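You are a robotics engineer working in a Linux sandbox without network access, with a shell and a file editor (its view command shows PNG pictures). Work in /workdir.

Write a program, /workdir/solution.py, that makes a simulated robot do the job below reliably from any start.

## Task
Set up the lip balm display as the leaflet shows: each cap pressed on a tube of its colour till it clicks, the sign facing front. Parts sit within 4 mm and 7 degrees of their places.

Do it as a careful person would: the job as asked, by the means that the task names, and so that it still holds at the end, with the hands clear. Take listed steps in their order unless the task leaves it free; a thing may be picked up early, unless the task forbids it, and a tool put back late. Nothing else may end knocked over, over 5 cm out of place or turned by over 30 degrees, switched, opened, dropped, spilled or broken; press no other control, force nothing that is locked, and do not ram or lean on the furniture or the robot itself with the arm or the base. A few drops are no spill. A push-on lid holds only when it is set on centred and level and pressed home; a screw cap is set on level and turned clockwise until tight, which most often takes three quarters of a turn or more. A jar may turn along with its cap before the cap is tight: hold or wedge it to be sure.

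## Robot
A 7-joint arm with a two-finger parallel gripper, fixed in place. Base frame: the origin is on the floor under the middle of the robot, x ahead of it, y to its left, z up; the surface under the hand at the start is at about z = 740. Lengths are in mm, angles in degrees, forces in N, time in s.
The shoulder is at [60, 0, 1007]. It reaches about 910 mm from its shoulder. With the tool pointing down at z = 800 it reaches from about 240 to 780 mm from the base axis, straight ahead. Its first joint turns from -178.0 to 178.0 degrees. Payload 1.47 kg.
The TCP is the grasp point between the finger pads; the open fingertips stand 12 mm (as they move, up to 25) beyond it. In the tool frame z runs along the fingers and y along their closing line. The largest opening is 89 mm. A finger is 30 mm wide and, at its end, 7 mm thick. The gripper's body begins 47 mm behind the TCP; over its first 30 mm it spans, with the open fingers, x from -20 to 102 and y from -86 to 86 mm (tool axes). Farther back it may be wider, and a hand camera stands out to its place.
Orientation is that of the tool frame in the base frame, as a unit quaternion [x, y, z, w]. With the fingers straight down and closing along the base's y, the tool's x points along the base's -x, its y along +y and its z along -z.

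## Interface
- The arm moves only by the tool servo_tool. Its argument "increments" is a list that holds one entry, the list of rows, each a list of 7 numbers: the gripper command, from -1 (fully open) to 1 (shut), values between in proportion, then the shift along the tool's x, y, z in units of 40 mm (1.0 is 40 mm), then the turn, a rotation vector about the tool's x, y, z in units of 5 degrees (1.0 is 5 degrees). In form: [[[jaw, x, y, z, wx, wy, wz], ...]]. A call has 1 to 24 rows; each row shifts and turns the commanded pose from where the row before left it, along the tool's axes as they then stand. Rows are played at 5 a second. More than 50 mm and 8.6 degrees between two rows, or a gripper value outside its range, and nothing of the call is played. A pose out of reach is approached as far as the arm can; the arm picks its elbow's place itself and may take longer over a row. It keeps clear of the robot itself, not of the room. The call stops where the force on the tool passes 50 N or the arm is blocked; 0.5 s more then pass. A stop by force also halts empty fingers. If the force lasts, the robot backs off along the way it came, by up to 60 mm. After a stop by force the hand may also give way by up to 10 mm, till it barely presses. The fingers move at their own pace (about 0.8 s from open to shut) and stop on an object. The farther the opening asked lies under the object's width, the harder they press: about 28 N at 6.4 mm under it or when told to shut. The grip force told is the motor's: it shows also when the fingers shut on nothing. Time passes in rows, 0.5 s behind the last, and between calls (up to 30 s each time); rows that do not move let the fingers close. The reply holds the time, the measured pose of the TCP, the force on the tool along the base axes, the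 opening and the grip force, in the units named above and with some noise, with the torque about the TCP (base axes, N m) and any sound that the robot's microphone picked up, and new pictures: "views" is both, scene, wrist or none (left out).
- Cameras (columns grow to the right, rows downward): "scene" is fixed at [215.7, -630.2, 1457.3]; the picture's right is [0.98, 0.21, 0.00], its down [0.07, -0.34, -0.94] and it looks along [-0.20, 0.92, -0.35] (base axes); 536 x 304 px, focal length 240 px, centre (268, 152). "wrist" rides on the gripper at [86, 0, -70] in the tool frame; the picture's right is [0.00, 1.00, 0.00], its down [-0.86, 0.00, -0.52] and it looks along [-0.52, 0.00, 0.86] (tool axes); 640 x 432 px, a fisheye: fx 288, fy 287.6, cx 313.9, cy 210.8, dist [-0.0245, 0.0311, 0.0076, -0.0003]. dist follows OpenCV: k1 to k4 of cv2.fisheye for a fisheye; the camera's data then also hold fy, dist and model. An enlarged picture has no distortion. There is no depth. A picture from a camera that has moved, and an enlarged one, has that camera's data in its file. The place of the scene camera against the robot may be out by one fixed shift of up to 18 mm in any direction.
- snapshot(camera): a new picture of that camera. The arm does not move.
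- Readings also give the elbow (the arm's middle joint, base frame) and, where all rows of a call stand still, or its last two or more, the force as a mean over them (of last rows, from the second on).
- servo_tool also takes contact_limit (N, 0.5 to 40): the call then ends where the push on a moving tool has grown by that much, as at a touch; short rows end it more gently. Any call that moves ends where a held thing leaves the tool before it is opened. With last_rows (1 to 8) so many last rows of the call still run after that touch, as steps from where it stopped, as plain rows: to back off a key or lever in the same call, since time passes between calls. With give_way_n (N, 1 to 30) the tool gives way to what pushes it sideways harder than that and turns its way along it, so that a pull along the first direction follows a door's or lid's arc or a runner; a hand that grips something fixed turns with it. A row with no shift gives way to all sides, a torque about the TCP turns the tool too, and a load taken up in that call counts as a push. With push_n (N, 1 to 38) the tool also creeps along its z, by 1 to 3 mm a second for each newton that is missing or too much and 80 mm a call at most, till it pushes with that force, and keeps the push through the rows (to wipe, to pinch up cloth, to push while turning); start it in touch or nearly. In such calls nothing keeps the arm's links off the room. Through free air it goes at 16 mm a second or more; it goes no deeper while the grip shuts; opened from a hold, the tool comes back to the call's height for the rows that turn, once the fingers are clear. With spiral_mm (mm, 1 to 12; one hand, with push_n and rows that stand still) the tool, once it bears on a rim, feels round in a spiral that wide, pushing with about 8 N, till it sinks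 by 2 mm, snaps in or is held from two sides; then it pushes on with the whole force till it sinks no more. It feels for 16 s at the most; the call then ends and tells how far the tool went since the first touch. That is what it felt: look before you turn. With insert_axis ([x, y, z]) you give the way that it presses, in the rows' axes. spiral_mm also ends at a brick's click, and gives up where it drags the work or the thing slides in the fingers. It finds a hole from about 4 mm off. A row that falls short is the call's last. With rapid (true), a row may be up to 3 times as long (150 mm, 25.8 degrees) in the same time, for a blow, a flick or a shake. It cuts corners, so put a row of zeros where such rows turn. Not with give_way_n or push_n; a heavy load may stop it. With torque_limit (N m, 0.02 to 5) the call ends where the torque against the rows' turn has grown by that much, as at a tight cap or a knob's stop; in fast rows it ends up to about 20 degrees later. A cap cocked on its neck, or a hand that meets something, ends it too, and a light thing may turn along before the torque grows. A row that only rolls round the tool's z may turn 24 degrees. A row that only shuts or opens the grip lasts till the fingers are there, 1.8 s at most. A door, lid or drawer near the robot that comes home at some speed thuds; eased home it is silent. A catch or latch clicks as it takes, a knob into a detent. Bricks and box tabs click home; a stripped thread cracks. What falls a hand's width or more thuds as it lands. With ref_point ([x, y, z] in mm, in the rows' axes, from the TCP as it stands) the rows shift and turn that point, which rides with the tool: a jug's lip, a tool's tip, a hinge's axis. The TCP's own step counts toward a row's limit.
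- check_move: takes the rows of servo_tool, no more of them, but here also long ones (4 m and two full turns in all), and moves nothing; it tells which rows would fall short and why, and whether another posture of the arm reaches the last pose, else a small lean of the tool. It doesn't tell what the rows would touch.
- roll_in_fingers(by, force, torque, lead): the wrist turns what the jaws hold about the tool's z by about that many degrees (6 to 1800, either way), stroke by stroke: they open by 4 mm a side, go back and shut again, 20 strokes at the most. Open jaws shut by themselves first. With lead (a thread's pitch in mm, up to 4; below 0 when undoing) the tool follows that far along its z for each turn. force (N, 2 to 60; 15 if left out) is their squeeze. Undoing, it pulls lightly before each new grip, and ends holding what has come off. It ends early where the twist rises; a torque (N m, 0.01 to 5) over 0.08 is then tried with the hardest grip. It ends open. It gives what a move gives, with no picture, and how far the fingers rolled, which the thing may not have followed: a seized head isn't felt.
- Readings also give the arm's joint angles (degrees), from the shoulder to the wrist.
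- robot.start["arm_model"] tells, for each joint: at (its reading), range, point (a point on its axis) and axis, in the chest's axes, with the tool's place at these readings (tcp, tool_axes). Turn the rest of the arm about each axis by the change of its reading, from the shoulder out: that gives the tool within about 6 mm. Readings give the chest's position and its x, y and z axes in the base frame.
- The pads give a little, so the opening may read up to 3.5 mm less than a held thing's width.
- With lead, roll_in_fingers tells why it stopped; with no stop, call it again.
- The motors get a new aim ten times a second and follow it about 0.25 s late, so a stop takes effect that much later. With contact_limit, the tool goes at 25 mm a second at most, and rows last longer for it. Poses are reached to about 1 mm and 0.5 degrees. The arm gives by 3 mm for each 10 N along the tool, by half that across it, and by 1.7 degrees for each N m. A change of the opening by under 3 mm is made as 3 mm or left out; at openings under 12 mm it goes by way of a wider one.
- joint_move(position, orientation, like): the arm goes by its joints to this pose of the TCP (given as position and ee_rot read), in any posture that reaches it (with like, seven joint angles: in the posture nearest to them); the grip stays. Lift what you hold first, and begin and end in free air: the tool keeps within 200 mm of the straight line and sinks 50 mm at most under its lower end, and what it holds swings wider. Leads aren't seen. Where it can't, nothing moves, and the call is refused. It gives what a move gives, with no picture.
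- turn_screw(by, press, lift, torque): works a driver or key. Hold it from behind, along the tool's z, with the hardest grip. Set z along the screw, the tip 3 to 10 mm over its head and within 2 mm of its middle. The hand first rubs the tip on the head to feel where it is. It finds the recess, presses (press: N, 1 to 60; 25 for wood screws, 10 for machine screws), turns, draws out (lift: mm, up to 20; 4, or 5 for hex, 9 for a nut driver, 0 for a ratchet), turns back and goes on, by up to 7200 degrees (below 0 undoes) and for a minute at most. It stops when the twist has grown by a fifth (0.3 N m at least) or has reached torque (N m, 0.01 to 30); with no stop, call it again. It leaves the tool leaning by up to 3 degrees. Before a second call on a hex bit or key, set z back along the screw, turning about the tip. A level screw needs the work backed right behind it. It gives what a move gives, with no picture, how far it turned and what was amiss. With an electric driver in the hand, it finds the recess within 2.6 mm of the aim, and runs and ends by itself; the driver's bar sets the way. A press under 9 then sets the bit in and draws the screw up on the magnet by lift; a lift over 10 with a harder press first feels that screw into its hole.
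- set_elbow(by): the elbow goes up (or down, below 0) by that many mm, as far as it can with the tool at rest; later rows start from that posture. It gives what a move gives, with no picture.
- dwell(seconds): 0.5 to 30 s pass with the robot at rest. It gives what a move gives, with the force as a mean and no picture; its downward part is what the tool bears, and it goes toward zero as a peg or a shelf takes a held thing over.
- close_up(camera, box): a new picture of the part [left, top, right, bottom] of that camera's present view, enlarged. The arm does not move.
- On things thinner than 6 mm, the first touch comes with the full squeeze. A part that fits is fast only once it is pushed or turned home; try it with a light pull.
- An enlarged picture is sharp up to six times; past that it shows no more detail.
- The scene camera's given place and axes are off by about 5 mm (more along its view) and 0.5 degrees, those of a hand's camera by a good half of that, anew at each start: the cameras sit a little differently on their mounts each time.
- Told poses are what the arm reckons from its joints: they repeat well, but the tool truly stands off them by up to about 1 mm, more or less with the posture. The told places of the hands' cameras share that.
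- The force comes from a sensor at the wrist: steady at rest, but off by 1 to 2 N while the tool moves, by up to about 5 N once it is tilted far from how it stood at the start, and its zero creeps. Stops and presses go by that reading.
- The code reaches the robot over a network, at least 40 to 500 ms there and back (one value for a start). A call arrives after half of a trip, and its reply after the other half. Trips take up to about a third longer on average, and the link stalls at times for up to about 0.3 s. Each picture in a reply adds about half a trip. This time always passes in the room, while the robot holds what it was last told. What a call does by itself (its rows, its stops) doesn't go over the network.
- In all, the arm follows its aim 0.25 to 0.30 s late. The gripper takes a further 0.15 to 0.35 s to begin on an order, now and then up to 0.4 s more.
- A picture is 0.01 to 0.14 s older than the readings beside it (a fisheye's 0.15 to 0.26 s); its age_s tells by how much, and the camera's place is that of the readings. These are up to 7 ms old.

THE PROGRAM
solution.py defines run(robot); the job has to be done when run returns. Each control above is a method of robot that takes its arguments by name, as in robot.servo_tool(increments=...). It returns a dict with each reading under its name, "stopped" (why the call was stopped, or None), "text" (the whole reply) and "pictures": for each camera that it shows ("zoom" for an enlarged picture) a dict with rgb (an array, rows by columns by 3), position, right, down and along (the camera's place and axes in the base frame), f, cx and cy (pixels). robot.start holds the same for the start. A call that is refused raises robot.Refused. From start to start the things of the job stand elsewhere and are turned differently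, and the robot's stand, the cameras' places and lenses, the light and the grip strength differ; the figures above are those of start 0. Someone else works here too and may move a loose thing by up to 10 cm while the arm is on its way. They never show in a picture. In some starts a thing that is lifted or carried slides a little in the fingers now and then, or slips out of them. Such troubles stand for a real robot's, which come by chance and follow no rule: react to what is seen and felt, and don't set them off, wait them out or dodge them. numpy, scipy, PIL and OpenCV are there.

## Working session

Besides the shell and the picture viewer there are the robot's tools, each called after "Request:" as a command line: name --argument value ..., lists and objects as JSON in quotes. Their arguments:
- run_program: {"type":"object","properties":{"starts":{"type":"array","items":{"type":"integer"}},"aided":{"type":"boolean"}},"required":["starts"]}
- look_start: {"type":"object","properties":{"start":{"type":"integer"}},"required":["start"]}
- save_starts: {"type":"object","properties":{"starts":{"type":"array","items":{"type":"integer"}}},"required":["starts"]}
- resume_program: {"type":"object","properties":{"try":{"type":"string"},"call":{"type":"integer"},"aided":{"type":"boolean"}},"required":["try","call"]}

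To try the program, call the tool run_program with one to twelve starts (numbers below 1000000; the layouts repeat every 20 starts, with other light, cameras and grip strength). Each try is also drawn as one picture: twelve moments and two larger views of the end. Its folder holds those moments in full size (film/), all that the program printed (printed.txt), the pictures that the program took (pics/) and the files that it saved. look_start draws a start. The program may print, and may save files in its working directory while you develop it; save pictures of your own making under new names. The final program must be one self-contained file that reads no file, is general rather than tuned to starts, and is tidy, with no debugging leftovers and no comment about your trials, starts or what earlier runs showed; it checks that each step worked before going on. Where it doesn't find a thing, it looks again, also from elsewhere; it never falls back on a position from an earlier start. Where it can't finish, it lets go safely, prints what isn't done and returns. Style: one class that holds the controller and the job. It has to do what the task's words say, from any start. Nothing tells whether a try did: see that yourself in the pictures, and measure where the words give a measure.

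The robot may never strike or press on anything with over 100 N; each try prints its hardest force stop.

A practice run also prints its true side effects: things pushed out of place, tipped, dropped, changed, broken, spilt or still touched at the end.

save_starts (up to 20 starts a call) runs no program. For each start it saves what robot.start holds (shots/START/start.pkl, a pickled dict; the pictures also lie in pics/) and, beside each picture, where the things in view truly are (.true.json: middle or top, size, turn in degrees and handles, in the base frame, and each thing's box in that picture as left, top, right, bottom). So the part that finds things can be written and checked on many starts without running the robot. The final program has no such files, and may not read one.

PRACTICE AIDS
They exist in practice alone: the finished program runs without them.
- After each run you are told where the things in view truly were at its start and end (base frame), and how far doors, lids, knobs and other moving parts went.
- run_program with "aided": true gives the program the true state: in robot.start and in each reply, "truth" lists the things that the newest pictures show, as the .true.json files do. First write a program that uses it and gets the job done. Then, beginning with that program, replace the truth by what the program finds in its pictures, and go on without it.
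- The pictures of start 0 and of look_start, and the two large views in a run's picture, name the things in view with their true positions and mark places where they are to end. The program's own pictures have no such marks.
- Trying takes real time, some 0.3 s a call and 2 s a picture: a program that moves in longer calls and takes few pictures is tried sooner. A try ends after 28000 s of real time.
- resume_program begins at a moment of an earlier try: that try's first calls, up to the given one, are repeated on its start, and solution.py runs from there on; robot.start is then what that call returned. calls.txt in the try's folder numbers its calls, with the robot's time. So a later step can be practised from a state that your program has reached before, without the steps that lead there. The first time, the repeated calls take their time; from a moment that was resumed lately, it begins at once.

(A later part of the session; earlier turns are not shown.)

View /workdir/dev/out.png

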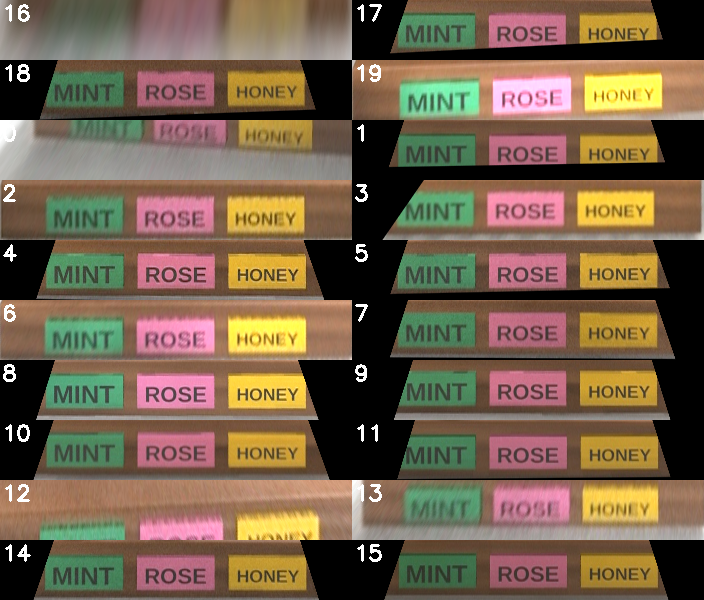

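Request:
run_program --starts '[110,111,112,113,114,115,116,117,118,119]'

```text
start 110: the program ran to its end; ended at 623 s after 344 calls; force stops 0; side effects: none; picture: runs/049_start110/film.png
truly, at the start (base frame, mm): display stand middle [358.0, 246.0, 766.0], turned 81.0 degrees; mint lip balm middle [297.0, 467.0, 776.0], turned -91.0 degrees; rose lip balm middle [232.0, 447.0, 776.0], turned -66.0 degrees; honey lip balm middle [283.0, 534.0, 776.0], turned -41.0 degrees; mint lip balm middle [272.0, 424.0, 776.0], turned -16.0 degrees; rose lip balm middle [322.0, 510.0, 776.0], turned 9.0 degrees; honey lip balm middle [257.0, 490.0, 776.0], turned 34.0 degrees; sign post middle [640.0, 245.0, 806.0], turned -44.0 degrees; sign post middle [684.0, 204.0, 806.0], turned -134.0 degrees; display sign middle [687.0, 251.0, 781.0], turned -44.0 degrees; balm cap middle [498.0, 124.0, 757.0], turned -165.0 degrees; balm cap middle [596.0, 99.0, 757.0], turned 110.0 degrees; balm cap middle [549.0, 82.0, 757.0], turned 110.0 degrees; balm cap middle [580.0, 142.0, 757.0], turned 110.0 degrees; balm cap middle [533.0, 125.0, 757.0], turned 110.0 degrees; pouring block middle [277.0, 479.0, 750.0], turned -31.0 degrees
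truly, at the end (base frame, mm): display stand middle [358.0, 246.0, 766.0], turned 81.0 degrees; mint lip balm middle [396.0, 195.0, 781.0], turned -157.0 degrees; rose lip balm middle [356.0, 247.0, 803.0], turned -74.0 degrees; honey lip balm middle [410.0, 284.0, 781.0], turned -111.0 degrees; mint lip balm middle [350.0, 203.0, 803.0], turned -129.0 degrees; rose lip balm middle [403.0, 239.0, 781.0], turned -114.0 degrees; honey lip balm middle [363.0, 292.0, 803.0], turned -47.0 degrees; sign post middle [299.0, 186.0, 824.0], turned 81.0 degrees; sign post middle [319.0, 321.0, 824.0], turned -99.0 degrees; display sign middle [310.0, 255.0, 875.0], turned 81.0 degrees; balm cap middle [350.0, 203.0, 830.0], turned -122.0 degrees; balm cap middle [403.0, 239.0, 808.0], turned 86.0 degrees; balm cap middle [410.0, 284.0, 808.0], turned 94.0 degrees; balm cap middle [396.0, 195.0, 808.0], turned 125.0 degrees; balm cap middle [356.0, 247.0, 830.0], turned 168.0 degrees; balm cap middle [363.0, 292.0, 830.0], turned 168.0 degrees
The display is set up.

start 111: the program ran to its end; ended at 733 s after 365 calls; force stops 0; side effects: none; picture: runs/049_start111/film.png
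truly, at the start (base frame, mm): display stand middle [483.0, -173.0, 766.0], turned 104.0 degrees; mint lip balm middle [368.0, -19.0, 776.0], turned -146.0 degrees; rose lip balm middle [315.0, 23.0, 776.0], turned -121.0 degrees; honey lip balm middle [415.0, 30.0, 776.0], turned -96.0 degrees; mint lip balm middle [318.0, -23.0, 776.0], turned -71.0 degrees; rose lip balm middle [418.0, -16.0, 776.0], turned -46.0 degrees; honey lip balm middle [365.0, 27.0, 776.0], turned -21.0 degrees; sign post middle [558.0, -376.0, 806.0], turned -91.0 degrees; sign post middle [557.0, -436.0, 806.0], turned 179.0 degrees; display sign middle [594.0, -407.0, 781.0], turned -91.0 degrees; balm cap middle [285.0, -388.0, 757.0], turned 29.0 degrees; balm cap middle [398.0, -386.0, 757.0], turned 108.0 degrees; balm cap middle [351.0, -401.0, 757.0], turned 108.0 degrees; balm cap middle [384.0, -342.0, 757.0], turned 108.0 degrees; balm cap middle [337.0, -357.0, 757.0], turned 108.0 degrees; balm cap middle [303.0, -416.0, 757.0], turned 108.0 degrees
truly, at the end (base frame, mm): display stand middle [483.0, -173.0, 766.0], turned 104.0 degrees; mint lip balm middle [537.0, -205.0, 781.0], turned -133.0 degrees; rose lip balm middle [481.0, -174.0, 803.0], turned -167.0 degrees; honey lip balm middle [515.0, -118.0, 781.0], turned -84.0 degrees; mint lip balm middle [492.0, -217.0, 803.0], turned -16.0 degrees; rose lip balm middle [526.0, -161.0, 781.0], turned 29.0 degrees; honey lip balm middle [470.0, -130.0, 803.0], turned -174.0 degrees; sign post middle [451.0, -251.0, 824.0], turned 104.0 degrees; sign post middle [417.0, -119.0, 824.0], turned -76.0 degrees; display sign middle [435.0, -185.0, 875.0], turned 104.0 degrees; balm cap middle [492.0, -217.0, 830.0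], turned 78.0 degrees; balm cap middle [526.0, -161.0, 808.0], turned 170.0 degrees; balm cap middle [515.0, -118.0, 808.0], turned 172.0 degrees; balm cap middle [537.0, -205.0, 808.0], turned 172.0 degrees; balm cap middle [481.0, -174.0, 830.0], turned 92.0 degrees; balm cap middle [470.0, -130.0, 830.0], turned 118.0 degrees
The display is set up.

start 112: the program ran to its end; ended at 774 s after 443 calls; force stops 0; side effects: none; picture: runs/049_start112/film.png
truly, at the start (base frame, mm): display stand middle [400.0, 279.0, 766.0], turned -173.0 degrees; mint lip balm middle [304.0, 463.0, 776.0], turned -116.0 degrees; rose lip balm middle [237.0, 474.0, 776.0], turned -91.0 degrees; honey lip balm middle [320.0, 529.0, 776.0], turned -66.0 degrees; mint lip balm middle [263.0, 436.0, 776.0], turned -41.0 degrees; rose lip balm middle [346.0, 491.0, 776.0], turned -16.0 degrees; honey lip balm middle [279.0, 502.0, 776.0], turned 9.0 degrees; sign post middle [593.0, 340.0, 806.0], turned -50.0 degrees; sign post middle [632.0, 294.0, 806.0], turned -140.0 degrees; display sign middle [640.0, 340.0, 781.0], turned -50.0 degrees; balm cap middle [476.0, 118.0, 757.0], turned 127.0 degrees; balm cap middle [583.0, 141.0, 757.0], turned 127.0 degrees; balm cap middle [543.0, 111.0, 757.0], turned 127.0 degrees; balm cap middle [556.0, 178.0, 757.0], turned 127.0 degrees; balm cap middle [516.0, 148.0, 757.0], turned 127.0 degrees; balm cap middle [503.0, 81.0, 757.0], turned 127.0 degrees
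truly, at the end (base frame, mm): display stand middle [400.0, 279.0, 766.0], turned -173.0 degrees; mint lip balm middle [439.0, 329.0, 781.0], turned -80.0 degrees; rose lip balm middle [401.0, 278.0, 803.0], turned -130.0 degrees; honey lip balm middle [350.0, 319.0, 781.0], turned -37.0 degrees; mint lip balm middle [445.0, 282.0, 803.0], turned -40.0 degrees; rose lip balm middle [395.0, 324.0, 781.0], turned -9.0 degrees; honey lip balm middle [356.0, 273.0, 803.0], turned -75.0 degrees; sign post middle [473.0, 237.0, 824.0], turned -173.0 degrees; sign post middle [339.0, 222.0, 824.0], turned 7.0 degrees; display sign middle [405.0, 230.0, 875.0], turned -173.0 degrees; balm cap middle [445.0, 282.0, 830.0], turned 135.0 degrees; balm cap middle [395.0, 324.0, 808.0], turned -145.0 degrees; balm cap middle [350.0, 319.0, 808.0], turned -154.0 degrees; balm cap middle [439.0, 329.0, 808.0], turned -26.0 degrees; balm cap middle [401.0, 278.0, 831.0], turned 129.0 degrees; balm cap middle [357.0, 273.0, 831.0], turned 136.0 degrees
mint cap of the front row: a move fell short (stopped in row 5: the held thing left the tool; the commanded pose is now the measured one)
The display is set up.

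start 113: the program ran to its end; ended at 634 s after 373 calls; force stops 0; side effects: none; picture: runs/049_start113/film.png
truly, at the start (base frame, mm): display stand middle [491.0, -98.0, 766.0], turned 167.0 degrees; mint lip balm middle [538.0, 86.0, 776.0], turned -127.0 degrees; rose lip balm middle [474.0, 109.0, 776.0], turned -102.0 degrees; honey lip balm middle [565.0, 148.0, 776.0], turned -77.0 degrees; mint lip balm middle [492.0, 66.0, 776.0], turned -52.0 degrees; rose lip balm middle [584.0, 106.0, 776.0], turned -27.0 degrees; honey lip balm middle [520.0, 128.0, 776.0], turned -2.0 degrees; sign post middle [514.0, -269.0, 806.0], turned -81.0 degrees; sign post middle [524.0, -328.0, 806.0], turned -171.0 degrees; display sign middle [555.0, -293.0, 781.0], turned -81.0 degrees; balm cap middle [312.0, -264.0, 757.0], turned 88.0 degrees; balm cap middle [411.0, -313.0, 757.0], turned 88.0 degrees; balm cap middle [361.0, -312.0, 757.0], turned 88.0 degrees; balm cap middle [430.0, -253.0, 757.0], turned 28.0 degrees; balm cap middle [362.0, -266.0, 757.0], turned 88.0 degrees; balm cap middle [311.0, -310.0, 757.0], turned 88.0 degrees
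truly, at the end (base frame, mm): display stand middle [491.0, -98.0, 766.0], turned 167.0 degrees; mint lip balm middle [545.0, -65.0, 781.0], turned -65.0 degrees; rose lip balm middle [491.0, -100.0, 803.0], turned -124.0 degrees; honey lip balm middle [457.0, -44.0, 781.0], turned 165.0 degrees; mint lip balm middle [534.0, -110.0, 803.0], turned -36.0 degrees; rose lip balm middle [501.0, -54.0, 781.0], turned -87.0 degrees; honey lip balm middle [447.0, -90.0, 803.0], turned 58.0 degrees; sign post middle [546.0, -162.0, 824.0], turned 167.0 degrees; sign post middle [413.0, -131.0, 824.0], turned -13.0 degrees; display sign middle [480.0, -147.0, 875.0], turned 167.0 degrees; balm cap middle [534.0, -110.0, 830.0], turned 114.0 degrees; balm cap middle [501.0, -54.0, 808.0], turned -132.0 degrees; balm cap middle [457.0, -44.0, 808.0], turned -148.0 degrees; balm cap middle [545.0, -65.0, 808.0], turned 24.0 degrees; balm cap middle [491.0, -100.0, 830.0], turned 106.0 degrees; balm cap middle [447.0, -90.0, 830.0], turned 123.0 degrees
The display is set up.

start 114: the program ran to its end; ended at 763 s after 355 calls; force stops 0; side effects: none; picture: runs/049_start114/film.png
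truly, at the start (base frame, mm): display stand middle [460.0, 266.0, 766.0], turned -178.0 degrees; mint lip balm middle [271.0, 321.0, 776.0], turned -123.0 degrees; rose lip balm middle [205.0, 340.0, 776.0], turned -98.0 degrees; honey lip balm middle [294.0, 385.0, 776.0], turned -73.0 degrees; mint lip balm middle [226.0, 299.0, 776.0], turned -48.0 degrees; rose lip balm middle [315.0, 344.0, 776.0], turned -23.0 degrees; honey lip balm middle [250.0, 362.0, 776.0], turned 2.0 degrees; sign post middle [643.0, 176.0, 806.0], turned -55.0 degrees; sign post middle [677.0, 126.0, 806.0], turned -145.0 degrees; display sign middle [690.0, 172.0, 781.0], turned -55.0 degrees; balm cap middle [491.0, 7.0, 757.0], turned 152.0 degrees; balm cap middle [579.0, 73.0, 757.0], turned 152.0 degrees; balm cap middle [555.0, 29.0, 757.0], turned 152.0 degrees; balm cap middle [551.0, 84.0, 757.0], turned -25.0 degrees; balm cap middle [515.0, 51.0, 757.0], turned 152.0 degrees; balm cap middle [531.0, -15.0, 757.0], turned 152.0 degrees
truly, at the end (base frame, mm): display stand middle [460.0, 266.0, 766.0], turned -178.0 degrees; mint lip balm middle [504.0, 312.0, 781.0], turned -90.0 degrees; rose lip balm middle [461.0, 264.0, 803.0], turned -126.0 degrees; honey lip balm middle [414.0, 309.0, 781.0], turned -34.0 degrees; mint lip balm middle [506.0, 265.0, 803.0], turned -121.0 degrees; rose lip balm middle [459.0, 311.0, 781.0], turned -26.0 degrees; honey lip balm middle [416.0, 262.0, 803.0], turned -50.0 degrees; sign post middle [530.0, 218.0, 824.0], turned -178.0 degrees; sign post middle [394.0, 214.0, 824.0], turned 2.0 degrees; display sign middle [463.0, 216.0, 875.0], turned -178.0 degrees; balm cap middle [506.0, 265.0, 830.0], turned 171.0 degrees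; balm cap middle [459.0, 311.0, 808.0], turned -101.0 degrees; balm cap middle [414.0, 309.0, 808.0], turned -110.0 degrees; balm cap middle [504.0, 312.0, 808.0], turned 70.0 degrees; balm cap middle [461.0, 264.0, 830.0], turned 156.0 degrees; balm cap middle [416.0, 262.0, 830.0], turned 171.0 degrees
The display is set up.

start 115: the program ran to its end; ended at 593 s after 334 calls; force stops 0; side effects: none; picture: runs/049_start115/film.png
truly, at the start (base frame, mm): display stand middle [372.0, 245.0, 766.0], turned 129.0 degrees; mint lip balm middle [281.0, 426.0, 776.0], turned -136.0 degrees; rose lip balm middle [221.0, 458.0, 776.0], turned -111.0 degrees; honey lip balm middle [318.0, 482.0, 776.0], turned -86.0 degrees; mint lip balm middle [233.0, 413.0, 776.0], turned -61.0 degrees; rose lip balm middle [329.0, 438.0, 776.0], turned -36.0 degrees; honey lip balm middle [270.0, 470.0, 776.0], turned -11.0 degrees; sign post middle [544.0, 315.0, 806.0], turned -46.0 degrees; sign post middle [586.0, 272.0, 806.0], turned -136.0 degrees; display sign middle [592.0, 319.0, 781.0], turned -46.0 degrees; balm cap middle [510.0, 103.0, 757.0], turned 20.0 degrees; balm cap middle [555.0, 72.0, 757.0], turned -125.0 degrees; pouring block middle [275.0, 448.0, 750.0], turned -76.0 degrees; pale rail middle [92.0, 537.0, 747.0], turned -40.0 degrees; oat soap middle [177.0, 622.0, 753.0], turned -53.0 degrees; leaflet middle [546.0, 587.0, 873.0], turned -52.0 degrees
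truly, at the end (base frame, mm): display stand middle [372.0, 245.0, 766.0], turned 129.0 degrees; mint lip balm middle [435.0, 239.0, 781.0], turned -147.0 degrees; rose lip balm middle [370.0, 244.0, 803.0], turned -55.0 degrees; honey lip balm middle [379.0, 309.0, 781.0], turned -111.0 degrees; mint lip balm middle [399.0, 209.0, 803.0], turned -140.0 degrees; rose lip balm middle [407.0, 274.0, 781.0], turned -71.0 degrees; honey lip balm middle [342.0, 279.0, 803.0], turned -134.0 degrees; sign post middle [376.0, 161.0, 824.0], turned 129.0 degrees; sign post middle [290.0, 266.0, 824.0], turned -51.0 degrees; display sign middle [334.0, 213.0, 875.0], turned 129.0 degrees; balm cap middle [399.0, 209.0, 830.0], turned 11.0 degrees; balm cap middle [407.0, 274.0, 809.0], turned 174.0 degrees; balm cap middle [379.0, 309.0, 809.0], turned 177.0 degrees; balm cap middle [435.0, 239.0, 808.0], turned 168.0 degrees; balm cap middle [370.0, 244.0, 830.0], turned -144.0 degrees; balm cap middle [342.0, 279.0, 830.0], turned -139.0 degrees
The display is set up.

start 116: the program ran to its end; ended at 600 s after 378 calls; force stops 0; side effects: none; picture: runs/049_start116/film.png
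truly, at the start (base frame, mm): display stand middle [465.0, 179.0, 766.0], turned -43.0 degrees; mint lip balm middle [401.0, 429.0, 776.0], turned -128.0 degrees; rose lip balm middle [337.0, 453.0, 776.0], turned -103.0 degrees; honey lip balm middle [429.0, 491.0, 776.0], turned -78.0 degrees; mint lip balm middle [354.0, 410.0, 776.0], turned -53.0 degrees; rose lip balm middle [447.0, 448.0, 776.0], turned -28.0 degrees; honey lip balm middle [383.0, 472.0, 776.0], turned -3.0 degrees; sign post middle [711.0, 211.0, 806.0], turned -51.0 degrees; sign post middle [749.0, 165.0, 806.0], turned -141.0 degrees; display sign middle [758.0, 211.0, 781.0], turned -51.0 degrees; balm cap middle [574.0, 13.0, 757.0], turned 29.0 degrees; balm cap middle [673.0, 65.0, 757.0], turned 135.0 degrees; balm cap middle [647.0, 11.0, 757.0], turned 16.0 degrees; balm cap middle [641.0, 97.0, 757.0], turned 135.0 degrees; balm cap middle [605.0, 62.0, 757.0], turned 135.0 degrees; balm cap middle [603.0, -6.0, 757.0], turned 135.0 degrees
truly, at the end (base frame, mm): display stand middle [465.0, 179.0, 766.0], turned -43.0 degrees; mint lip balm middle [402.0, 178.0, 781.0], turned -126.0 degrees; rose lip balm middle [467.0, 181.0, 803.0], turned -175.0 degrees; honey lip balm middle [468.0, 116.0, 781.0], turned -78.0 degrees; mint lip balm middle [434.0, 212.0, 803.0], turned -124.0 degrees; rose lip balm middle [435.0, 147.0, 781.0], turned -73.0 degrees; honey lip balm middle [500.0, 150.0, 803.0], turned -138.0 degrees; sign post middle [450.0, 262.0, 824.0], turned -43.0 degrees; sign post middle [549.0, 169.0, 824.0], turned 137.0 degrees; display sign middle [501.0, 216.0, 875.0], turned -43.0 degrees; balm cap middle [434.0, 212.0, 830.0], turned 79.0 degrees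; balm cap middle [435.0, 147.0, 809.0], turned 174.0 degrees; balm cap middle [468.0, 116.0, 808.0], turned -65.0 degrees; balm cap middle [402.0, 178.0, 808.0], turned 173.0 degrees; balm cap middle [467.0, 181.0, 830.0], turned 99.0 degrees; balm cap middle [500.0, 150.0, 830.0], turned 112.0 degrees
The display is set up.

start 117: the program ran to its end; ended at 601 s after 357 calls; force stops 0; side effects: none; picture: runs/049_start117/film.png
truly, at the start (base frame, mm): display stand middle [438.0, -84.0, 766.0], turned 108.0 degrees; mint lip balm middle [543.0, 101.0, 776.0], turned -159.0 degrees; rose lip balm middle [501.0, 155.0, 776.0], turned -134.0 degrees; honey lip balm middle [599.0, 139.0, 776.0], turned -109.0 degrees; mint lip balm middle [493.0, 109.0, 776.0], turned -84.0 degrees; rose lip balm middle [592.0, 93.0, 776.0], turned -59.0 degrees; honey lip balm middle [550.0, 147.0, 776.0], turned -34.0 degrees; sign post middle [542.0, -280.0, 806.0], turned -98.0 degrees; sign post middle [533.0, -340.0, 806.0], turned 172.0 degrees; display sign middle [574.0, -315.0, 781.0], turned -98.0 degrees; balm cap middle [313.0, -246.0, 757.0], turned 59.0 degrees; balm cap middle [407.0, -302.0, 757.0], turned 95.0 degrees; balm cap middle [358.0, -307.0, 757.0], turned 95.0 degrees; balm cap middle [395.0, -243.0, 757.0], turned 49.0 degrees; balm cap middle [353.0, -261.0, 757.0], turned 95.0 degrees; balm cap middle [308.0, -312.0, 757.0], turned 95.0 degrees
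truly, at the end (base frame, mm): display stand middle [438.0, -84.0, 766.0], turned 108.0 degrees; mint lip balm middle [495.0, -113.0, 781.0], turned -155.0 degrees; rose lip balm middle [436.0, -85.0, 803.0], turned 159.0 degrees; honey lip balm middle [468.0, -27.0, 781.0], turned -105.0 degrees; mint lip balm middle [450.0, -127.0, 803.0], turned 174.0 degrees; rose lip balm middle [481.0, -70.0, 781.0], turned -98.0 degrees; honey lip balm middle [423.0, -42.0, 803.0], turned -157.0 degrees; sign post middle [412.0, -164.0, 824.0], turned 108.0 degrees; sign post middle [370.0, -34.0, 825.0], turned -72.0 degrees; display sign middle [391.0, -100.0, 875.0], turned 108.0 degrees; balm cap middle [450.0, -127.0, 830.0], turned 165.0 degrees; balm cap middle [481.0, -70.0, 808.0], turned 143.0 degrees; balm cap middle [468.0, -27.0, 808.0], turned 176.0 degrees; balm cap middle [495.0, -113.0, 808.0], turned 25.0 degrees; balm cap middle [436.0, -85.0, 830.0], turned 74.0 degrees; balm cap middle [423.0, -42.0, 830.0], turned 89.0 degrees
The display is set up.

start 118: the program ran to its end; ended at 698 s after 387 calls; force stops 0; side effects: none; picture: runs/049_start118/film.png
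truly, at the start (base frame, mm): display stand middle [477.0, 216.0, 766.0], turned 75.0 degrees; mint lip balm middle [452.0, 450.0, 776.0], turned -111.0 degrees; rose lip balm middle [384.0, 454.0, 776.0], turned -86.0 degrees; honey lip balm middle [462.0, 517.0, 776.0], turned -61.0 degrees; mint lip balm middle [413.0, 419.0, 776.0], turned -36.0 degrees; rose lip balm middle [491.0, 482.0, 776.0], turned -11.0 degrees; honey lip balm middle [423.0, 486.0, 776.0], turned 14.0 degrees; sign post middle [714.0, 221.0, 806.0], turned -44.0 degrees; sign post middle [757.0, 179.0, 806.0], turned -134.0 degrees; display sign middle [761.0, 226.0, 781.0], turned -44.0 degrees; balm cap middle [589.0, 79.0, 757.0], turned 127.0 degrees; balm cap middle [696.0, 103.0, 757.0], turned 127.0 degrees; balm cap middle [656.0, 73.0, 757.0], turned 127.0 degrees; balm cap middle [669.0, 139.0, 757.0], turned 127.0 degrees; balm cap middle [629.0, 109.0, 757.0], turned 127.0 degrees; balm cap middle [626.0, 30.0, 757.0], turned -121.0 degrees
truly, at the end (base frame, mm): display stand middle [477.0, 216.0, 766.0], turned 75.0 degrees; mint lip balm middle [509.0, 161.0, 781.0], turned -167.0 degrees; rose lip balm middle [475.0, 217.0, 803.0], turned -85.0 degrees; honey lip balm middle [532.0, 248.0, 781.0], turned -120.0 degrees; mint lip balm middle [463.0, 174.0, 803.0], turned -93.0 degrees; rose lip balm middle [520.0, 205.0, 781.0], turned -127.0 degrees; honey lip balm middle [487.0, 261.0, 803.0], turned -80.0 degrees; sign post middle [411.0, 163.0, 824.0], turned 75.0 degrees; sign post middle [446.0, 295.0, 825.0], turned -105.0 degrees; display sign middle [429.0, 229.0, 875.0], turned 75.0 degrees; balm cap middle [463.0, 174.0, 830.0], turned 174.0 degrees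; balm cap middle [520.0, 205.0, 808.0], turned 121.0 degrees; balm cap middle [532.0, 248.0, 808.0], turned 100.0 degrees; balm cap middle [509.0, 161.0, 808.0], turned 155.0 degrees; balm cap middle [475.0, 217.0, 830.0], turned 170.0 degrees; balm cap middle [487.0, 261.0, 830.0], turned 168.0 degrees
The display is set up.

start 119: the program ran to its end; ended at 734 s after 389 calls; force stops 0; side effects: none; picture: runs/049_start119/film.png
truly, at the start (base frame, mm): display stand middle [273.0, 434.0, 766.0], turned -87.0 degrees; mint lip balm middle [132.0, 520.0, 776.0], turned -76.0 degrees; rose lip balm middle [74.0, 485.0, 776.0], turned -51.0 degrees; honey lip balm middle [101.0, 581.0, 776.0], turned -26.0 degrees; mint lip balm middle [119.0, 472.0, 776.0], turned -1.0 degrees; rose lip balm middle [146.0, 568.0, 776.0], turned 24.0 degrees; honey lip balm middle [88.0, 533.0, 776.0], turned 49.0 degrees; sign post middle [421.0, 564.0, 806.0], turned 7.0 degrees; sign post middle [481.0, 571.0, 806.0], turned -83.0 degrees; display sign middle [447.0, 604.0, 781.0], turned 7.0 degrees; balm cap middle [418.0, 323.0, 757.0], turned -102.0 degrees; balm cap middle [468.0, 440.0, 757.0], turned -174.0 degrees; balm cap middle [473.0, 390.0, 757.0], turned -174.0 degrees; balm cap middle [422.0, 436.0, 757.0], turned -174.0 degrees; balm cap middle [427.0, 386.0, 757.0], turned -174.0 degrees; balm cap middle [478.0, 341.0, 757.0], turned -174.0 degrees
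truly, at the end (base frame, mm): display stand middle [273.0, 434.0, 766.0], turned -87.0 degrees; mint lip balm middle [225.0, 476.0, 781.0], turned -146.0 degrees; rose lip balm middle [275.0, 434.0, 803.0], turned -63.0 degrees; honey lip balm middle [231.0, 386.0, 781.0], turned -109.0 degrees; mint lip balm middle [272.0, 479.0, 803.0], turned -27.0 degrees; rose lip balm middle [228.0, 431.0, 781.0], turned -112.0 degrees; honey lip balm middle [277.0, 389.0, 803.0], turned -41.0 degrees; sign post middle [319.0, 505.0, 824.0], turned -86.0 degrees; sign post middle [327.0, 369.0, 824.0], turned 94.0 degrees; display sign middle [323.0, 437.0, 875.0], turned -86.0 degrees; balm cap middle [272.0, 479.0, 830.0], turned -23.0 degrees; balm cap middle [228.0, 431.0, 808.0], turned 149.0 degrees; balm cap middle [231.0, 386.0, 808.0], turned 156.0 degrees; balm cap middle [225.0, 476.0, 808.0], turned 150.0 degrees; balm cap middle [275.0, 434.0, 830.0], turned -136.0 degrees; balm cap middle [277.0, 389.0, 830.0], turned -132.0 degrees
The display is set up.
```

```bash
cd /workdir && cat > dev/endsheet.py <<'E'
import sys,glob,cv2,numpy as np,os
ims=[]
for d in sorted(sum([glob.glob(f'runs/{p}*') for p in sys.argv[1:]],[])):
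    f=cv2.imread(d+'/film.png'); im=f[600:1000,640:1280].copy()
    im=cv2.resize(im,(512,320),interpolation=cv2.INTER_AREA)
    cv2.putText(im,d.split('start')[-1],(4,24),0,0.8,(255,255,255),2); ims.append(im)
while len(ims)%3: ims.append(ims[0]*0)
cv2.imwrite('dev/out.png',np.vstack([np.hstack(ims[i:i+3]) for i in range(0,len(ims),3)]))
E
python dev/endsheet.py 048 049; sed -n 100,104p runs/049_start112/calls.txt; ls runs/049_start112/pics | tail -4; cmp solution.py runs/049_start112/solution.py && echo same
```

```text
100 162.5 s servo_tool
101 164.7 s servo_tool
102 164.8 s close_up
103 167.8 s servo_tool
104 167.8 s close_up
486_zoom.json
486_zoom.png
492_zoom.json
492_zoom.png
same
```

View /workdir/dev/out.png

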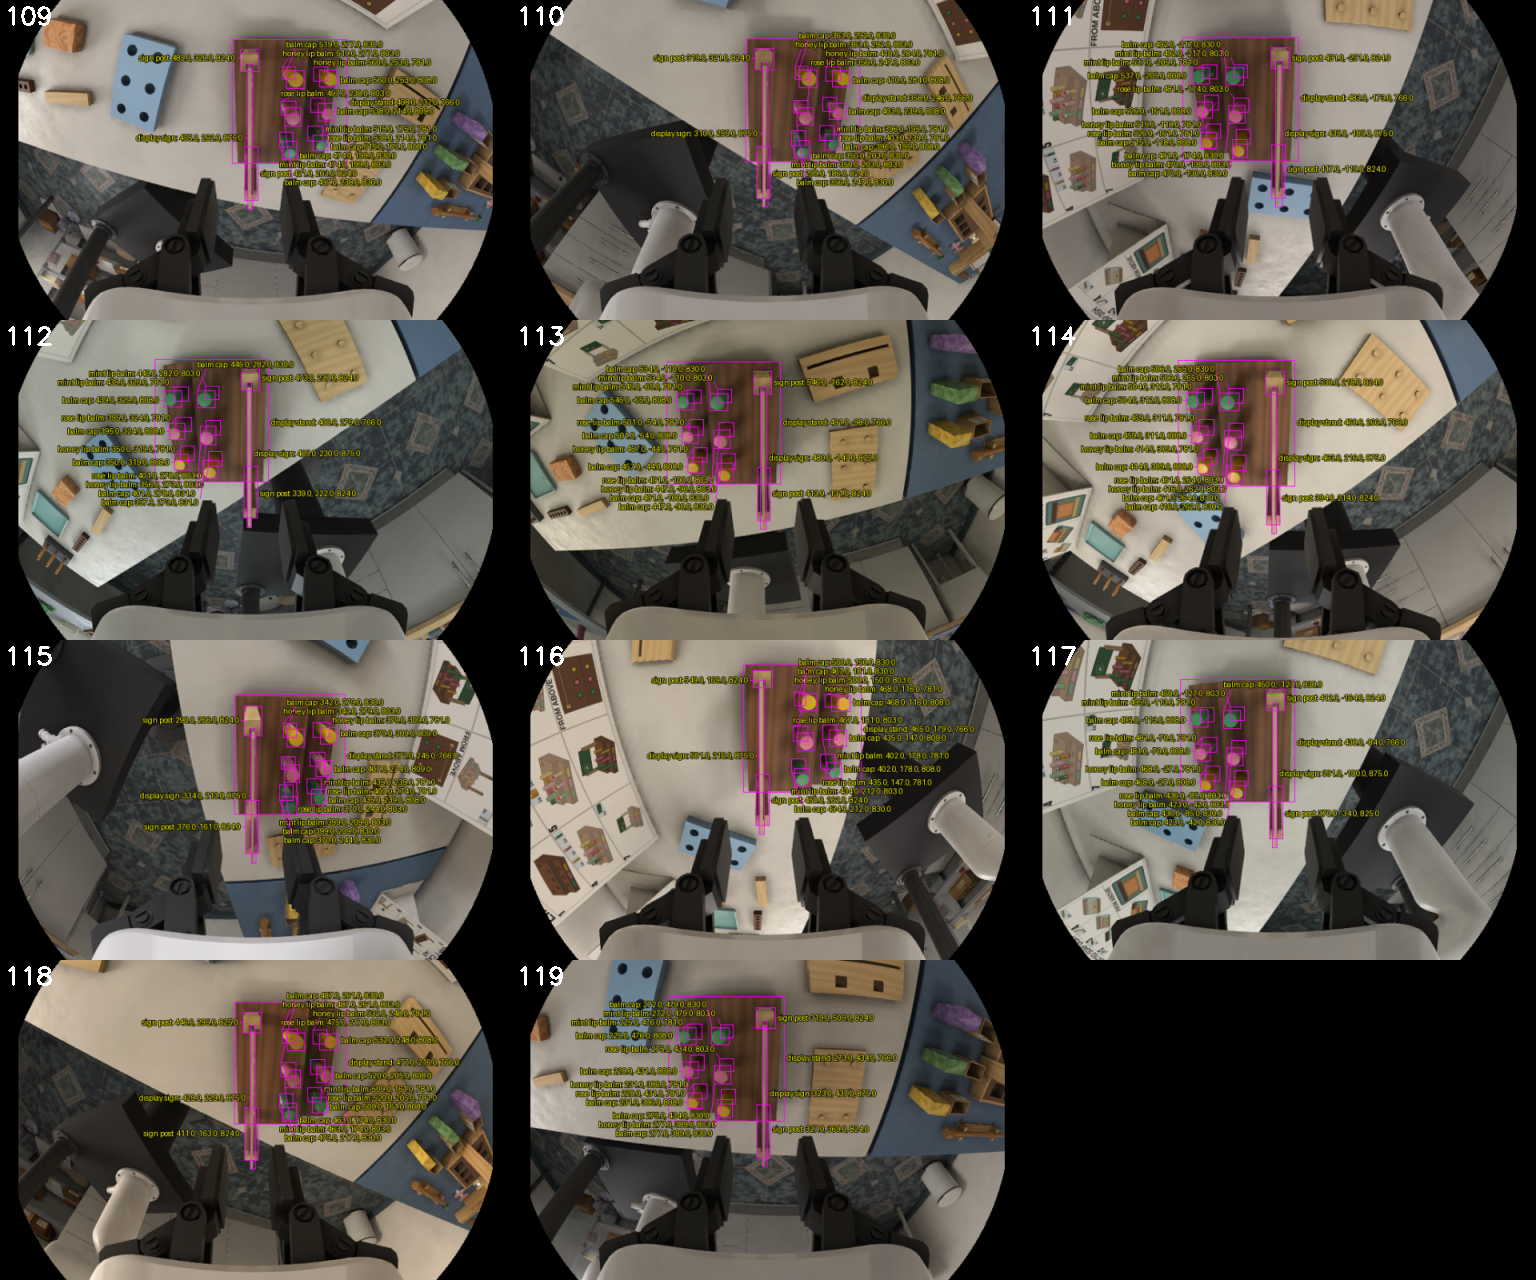

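```bash
cd /workdir && grep snap runs/048_start109/calls.txt | head -3; for d in runs/048* runs/049*; do echo $d snaps $(grep -c "snap$\|snap\b" $d/calls.txt) other: $(cut -d' ' -f4- $d/calls.txt | sort | uniq -c | tr '\n' ';' | tr -s ' '); done | cut -c1-200
```

```text
1 0.2 s snapshot
5 7.0 s snapshot
7 11.0 s snapshot
runs/048_start109 snaps 0 other: 89 close_up; 3 joint_move; 258 servo_tool; 6 snapshot;
runs/049_start110 snaps 0 other: 69 close_up; 4 joint_move; 266 servo_tool; 5 snapshot;
runs/049_start111 snaps 0 other: 91 close_up; 2 joint_move; 267 servo_tool; 5 snapshot;
runs/049_start112 snaps 0 other: 110 close_up; 9 joint_move; 310 servo_tool; 14 snapshot;
runs/049_start113 snaps 0 other: 96 close_up; 2 joint_move; 268 servo_tool; 7 snapshot;
runs/049_start114 snaps 0 other: 76 close_up; 3 joint_move; 271 servo_tool; 5 snapshot;
runs/049_start115 snaps 0 other: 72 close_up; 2 joint_move; 255 servo_tool; 5 snapshot;
runs/049_start116 snaps 0 other: 104 close_up; 3 joint_move; 262 servo_tool; 9 snapshot;
runs/049_start117 snaps 0 other: 87 close_up; 4 joint_move; 261 servo_tool; 5 snapshot;
runs/049_start118 snaps 0 other: 106 close_up; 2 joint_move; 270 servo_tool; 9 snapshot;
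runs/049_start119 snaps 0 other: 115 close_up; 3 joint_move; 262 servo_tool; 9 snapshot;
```

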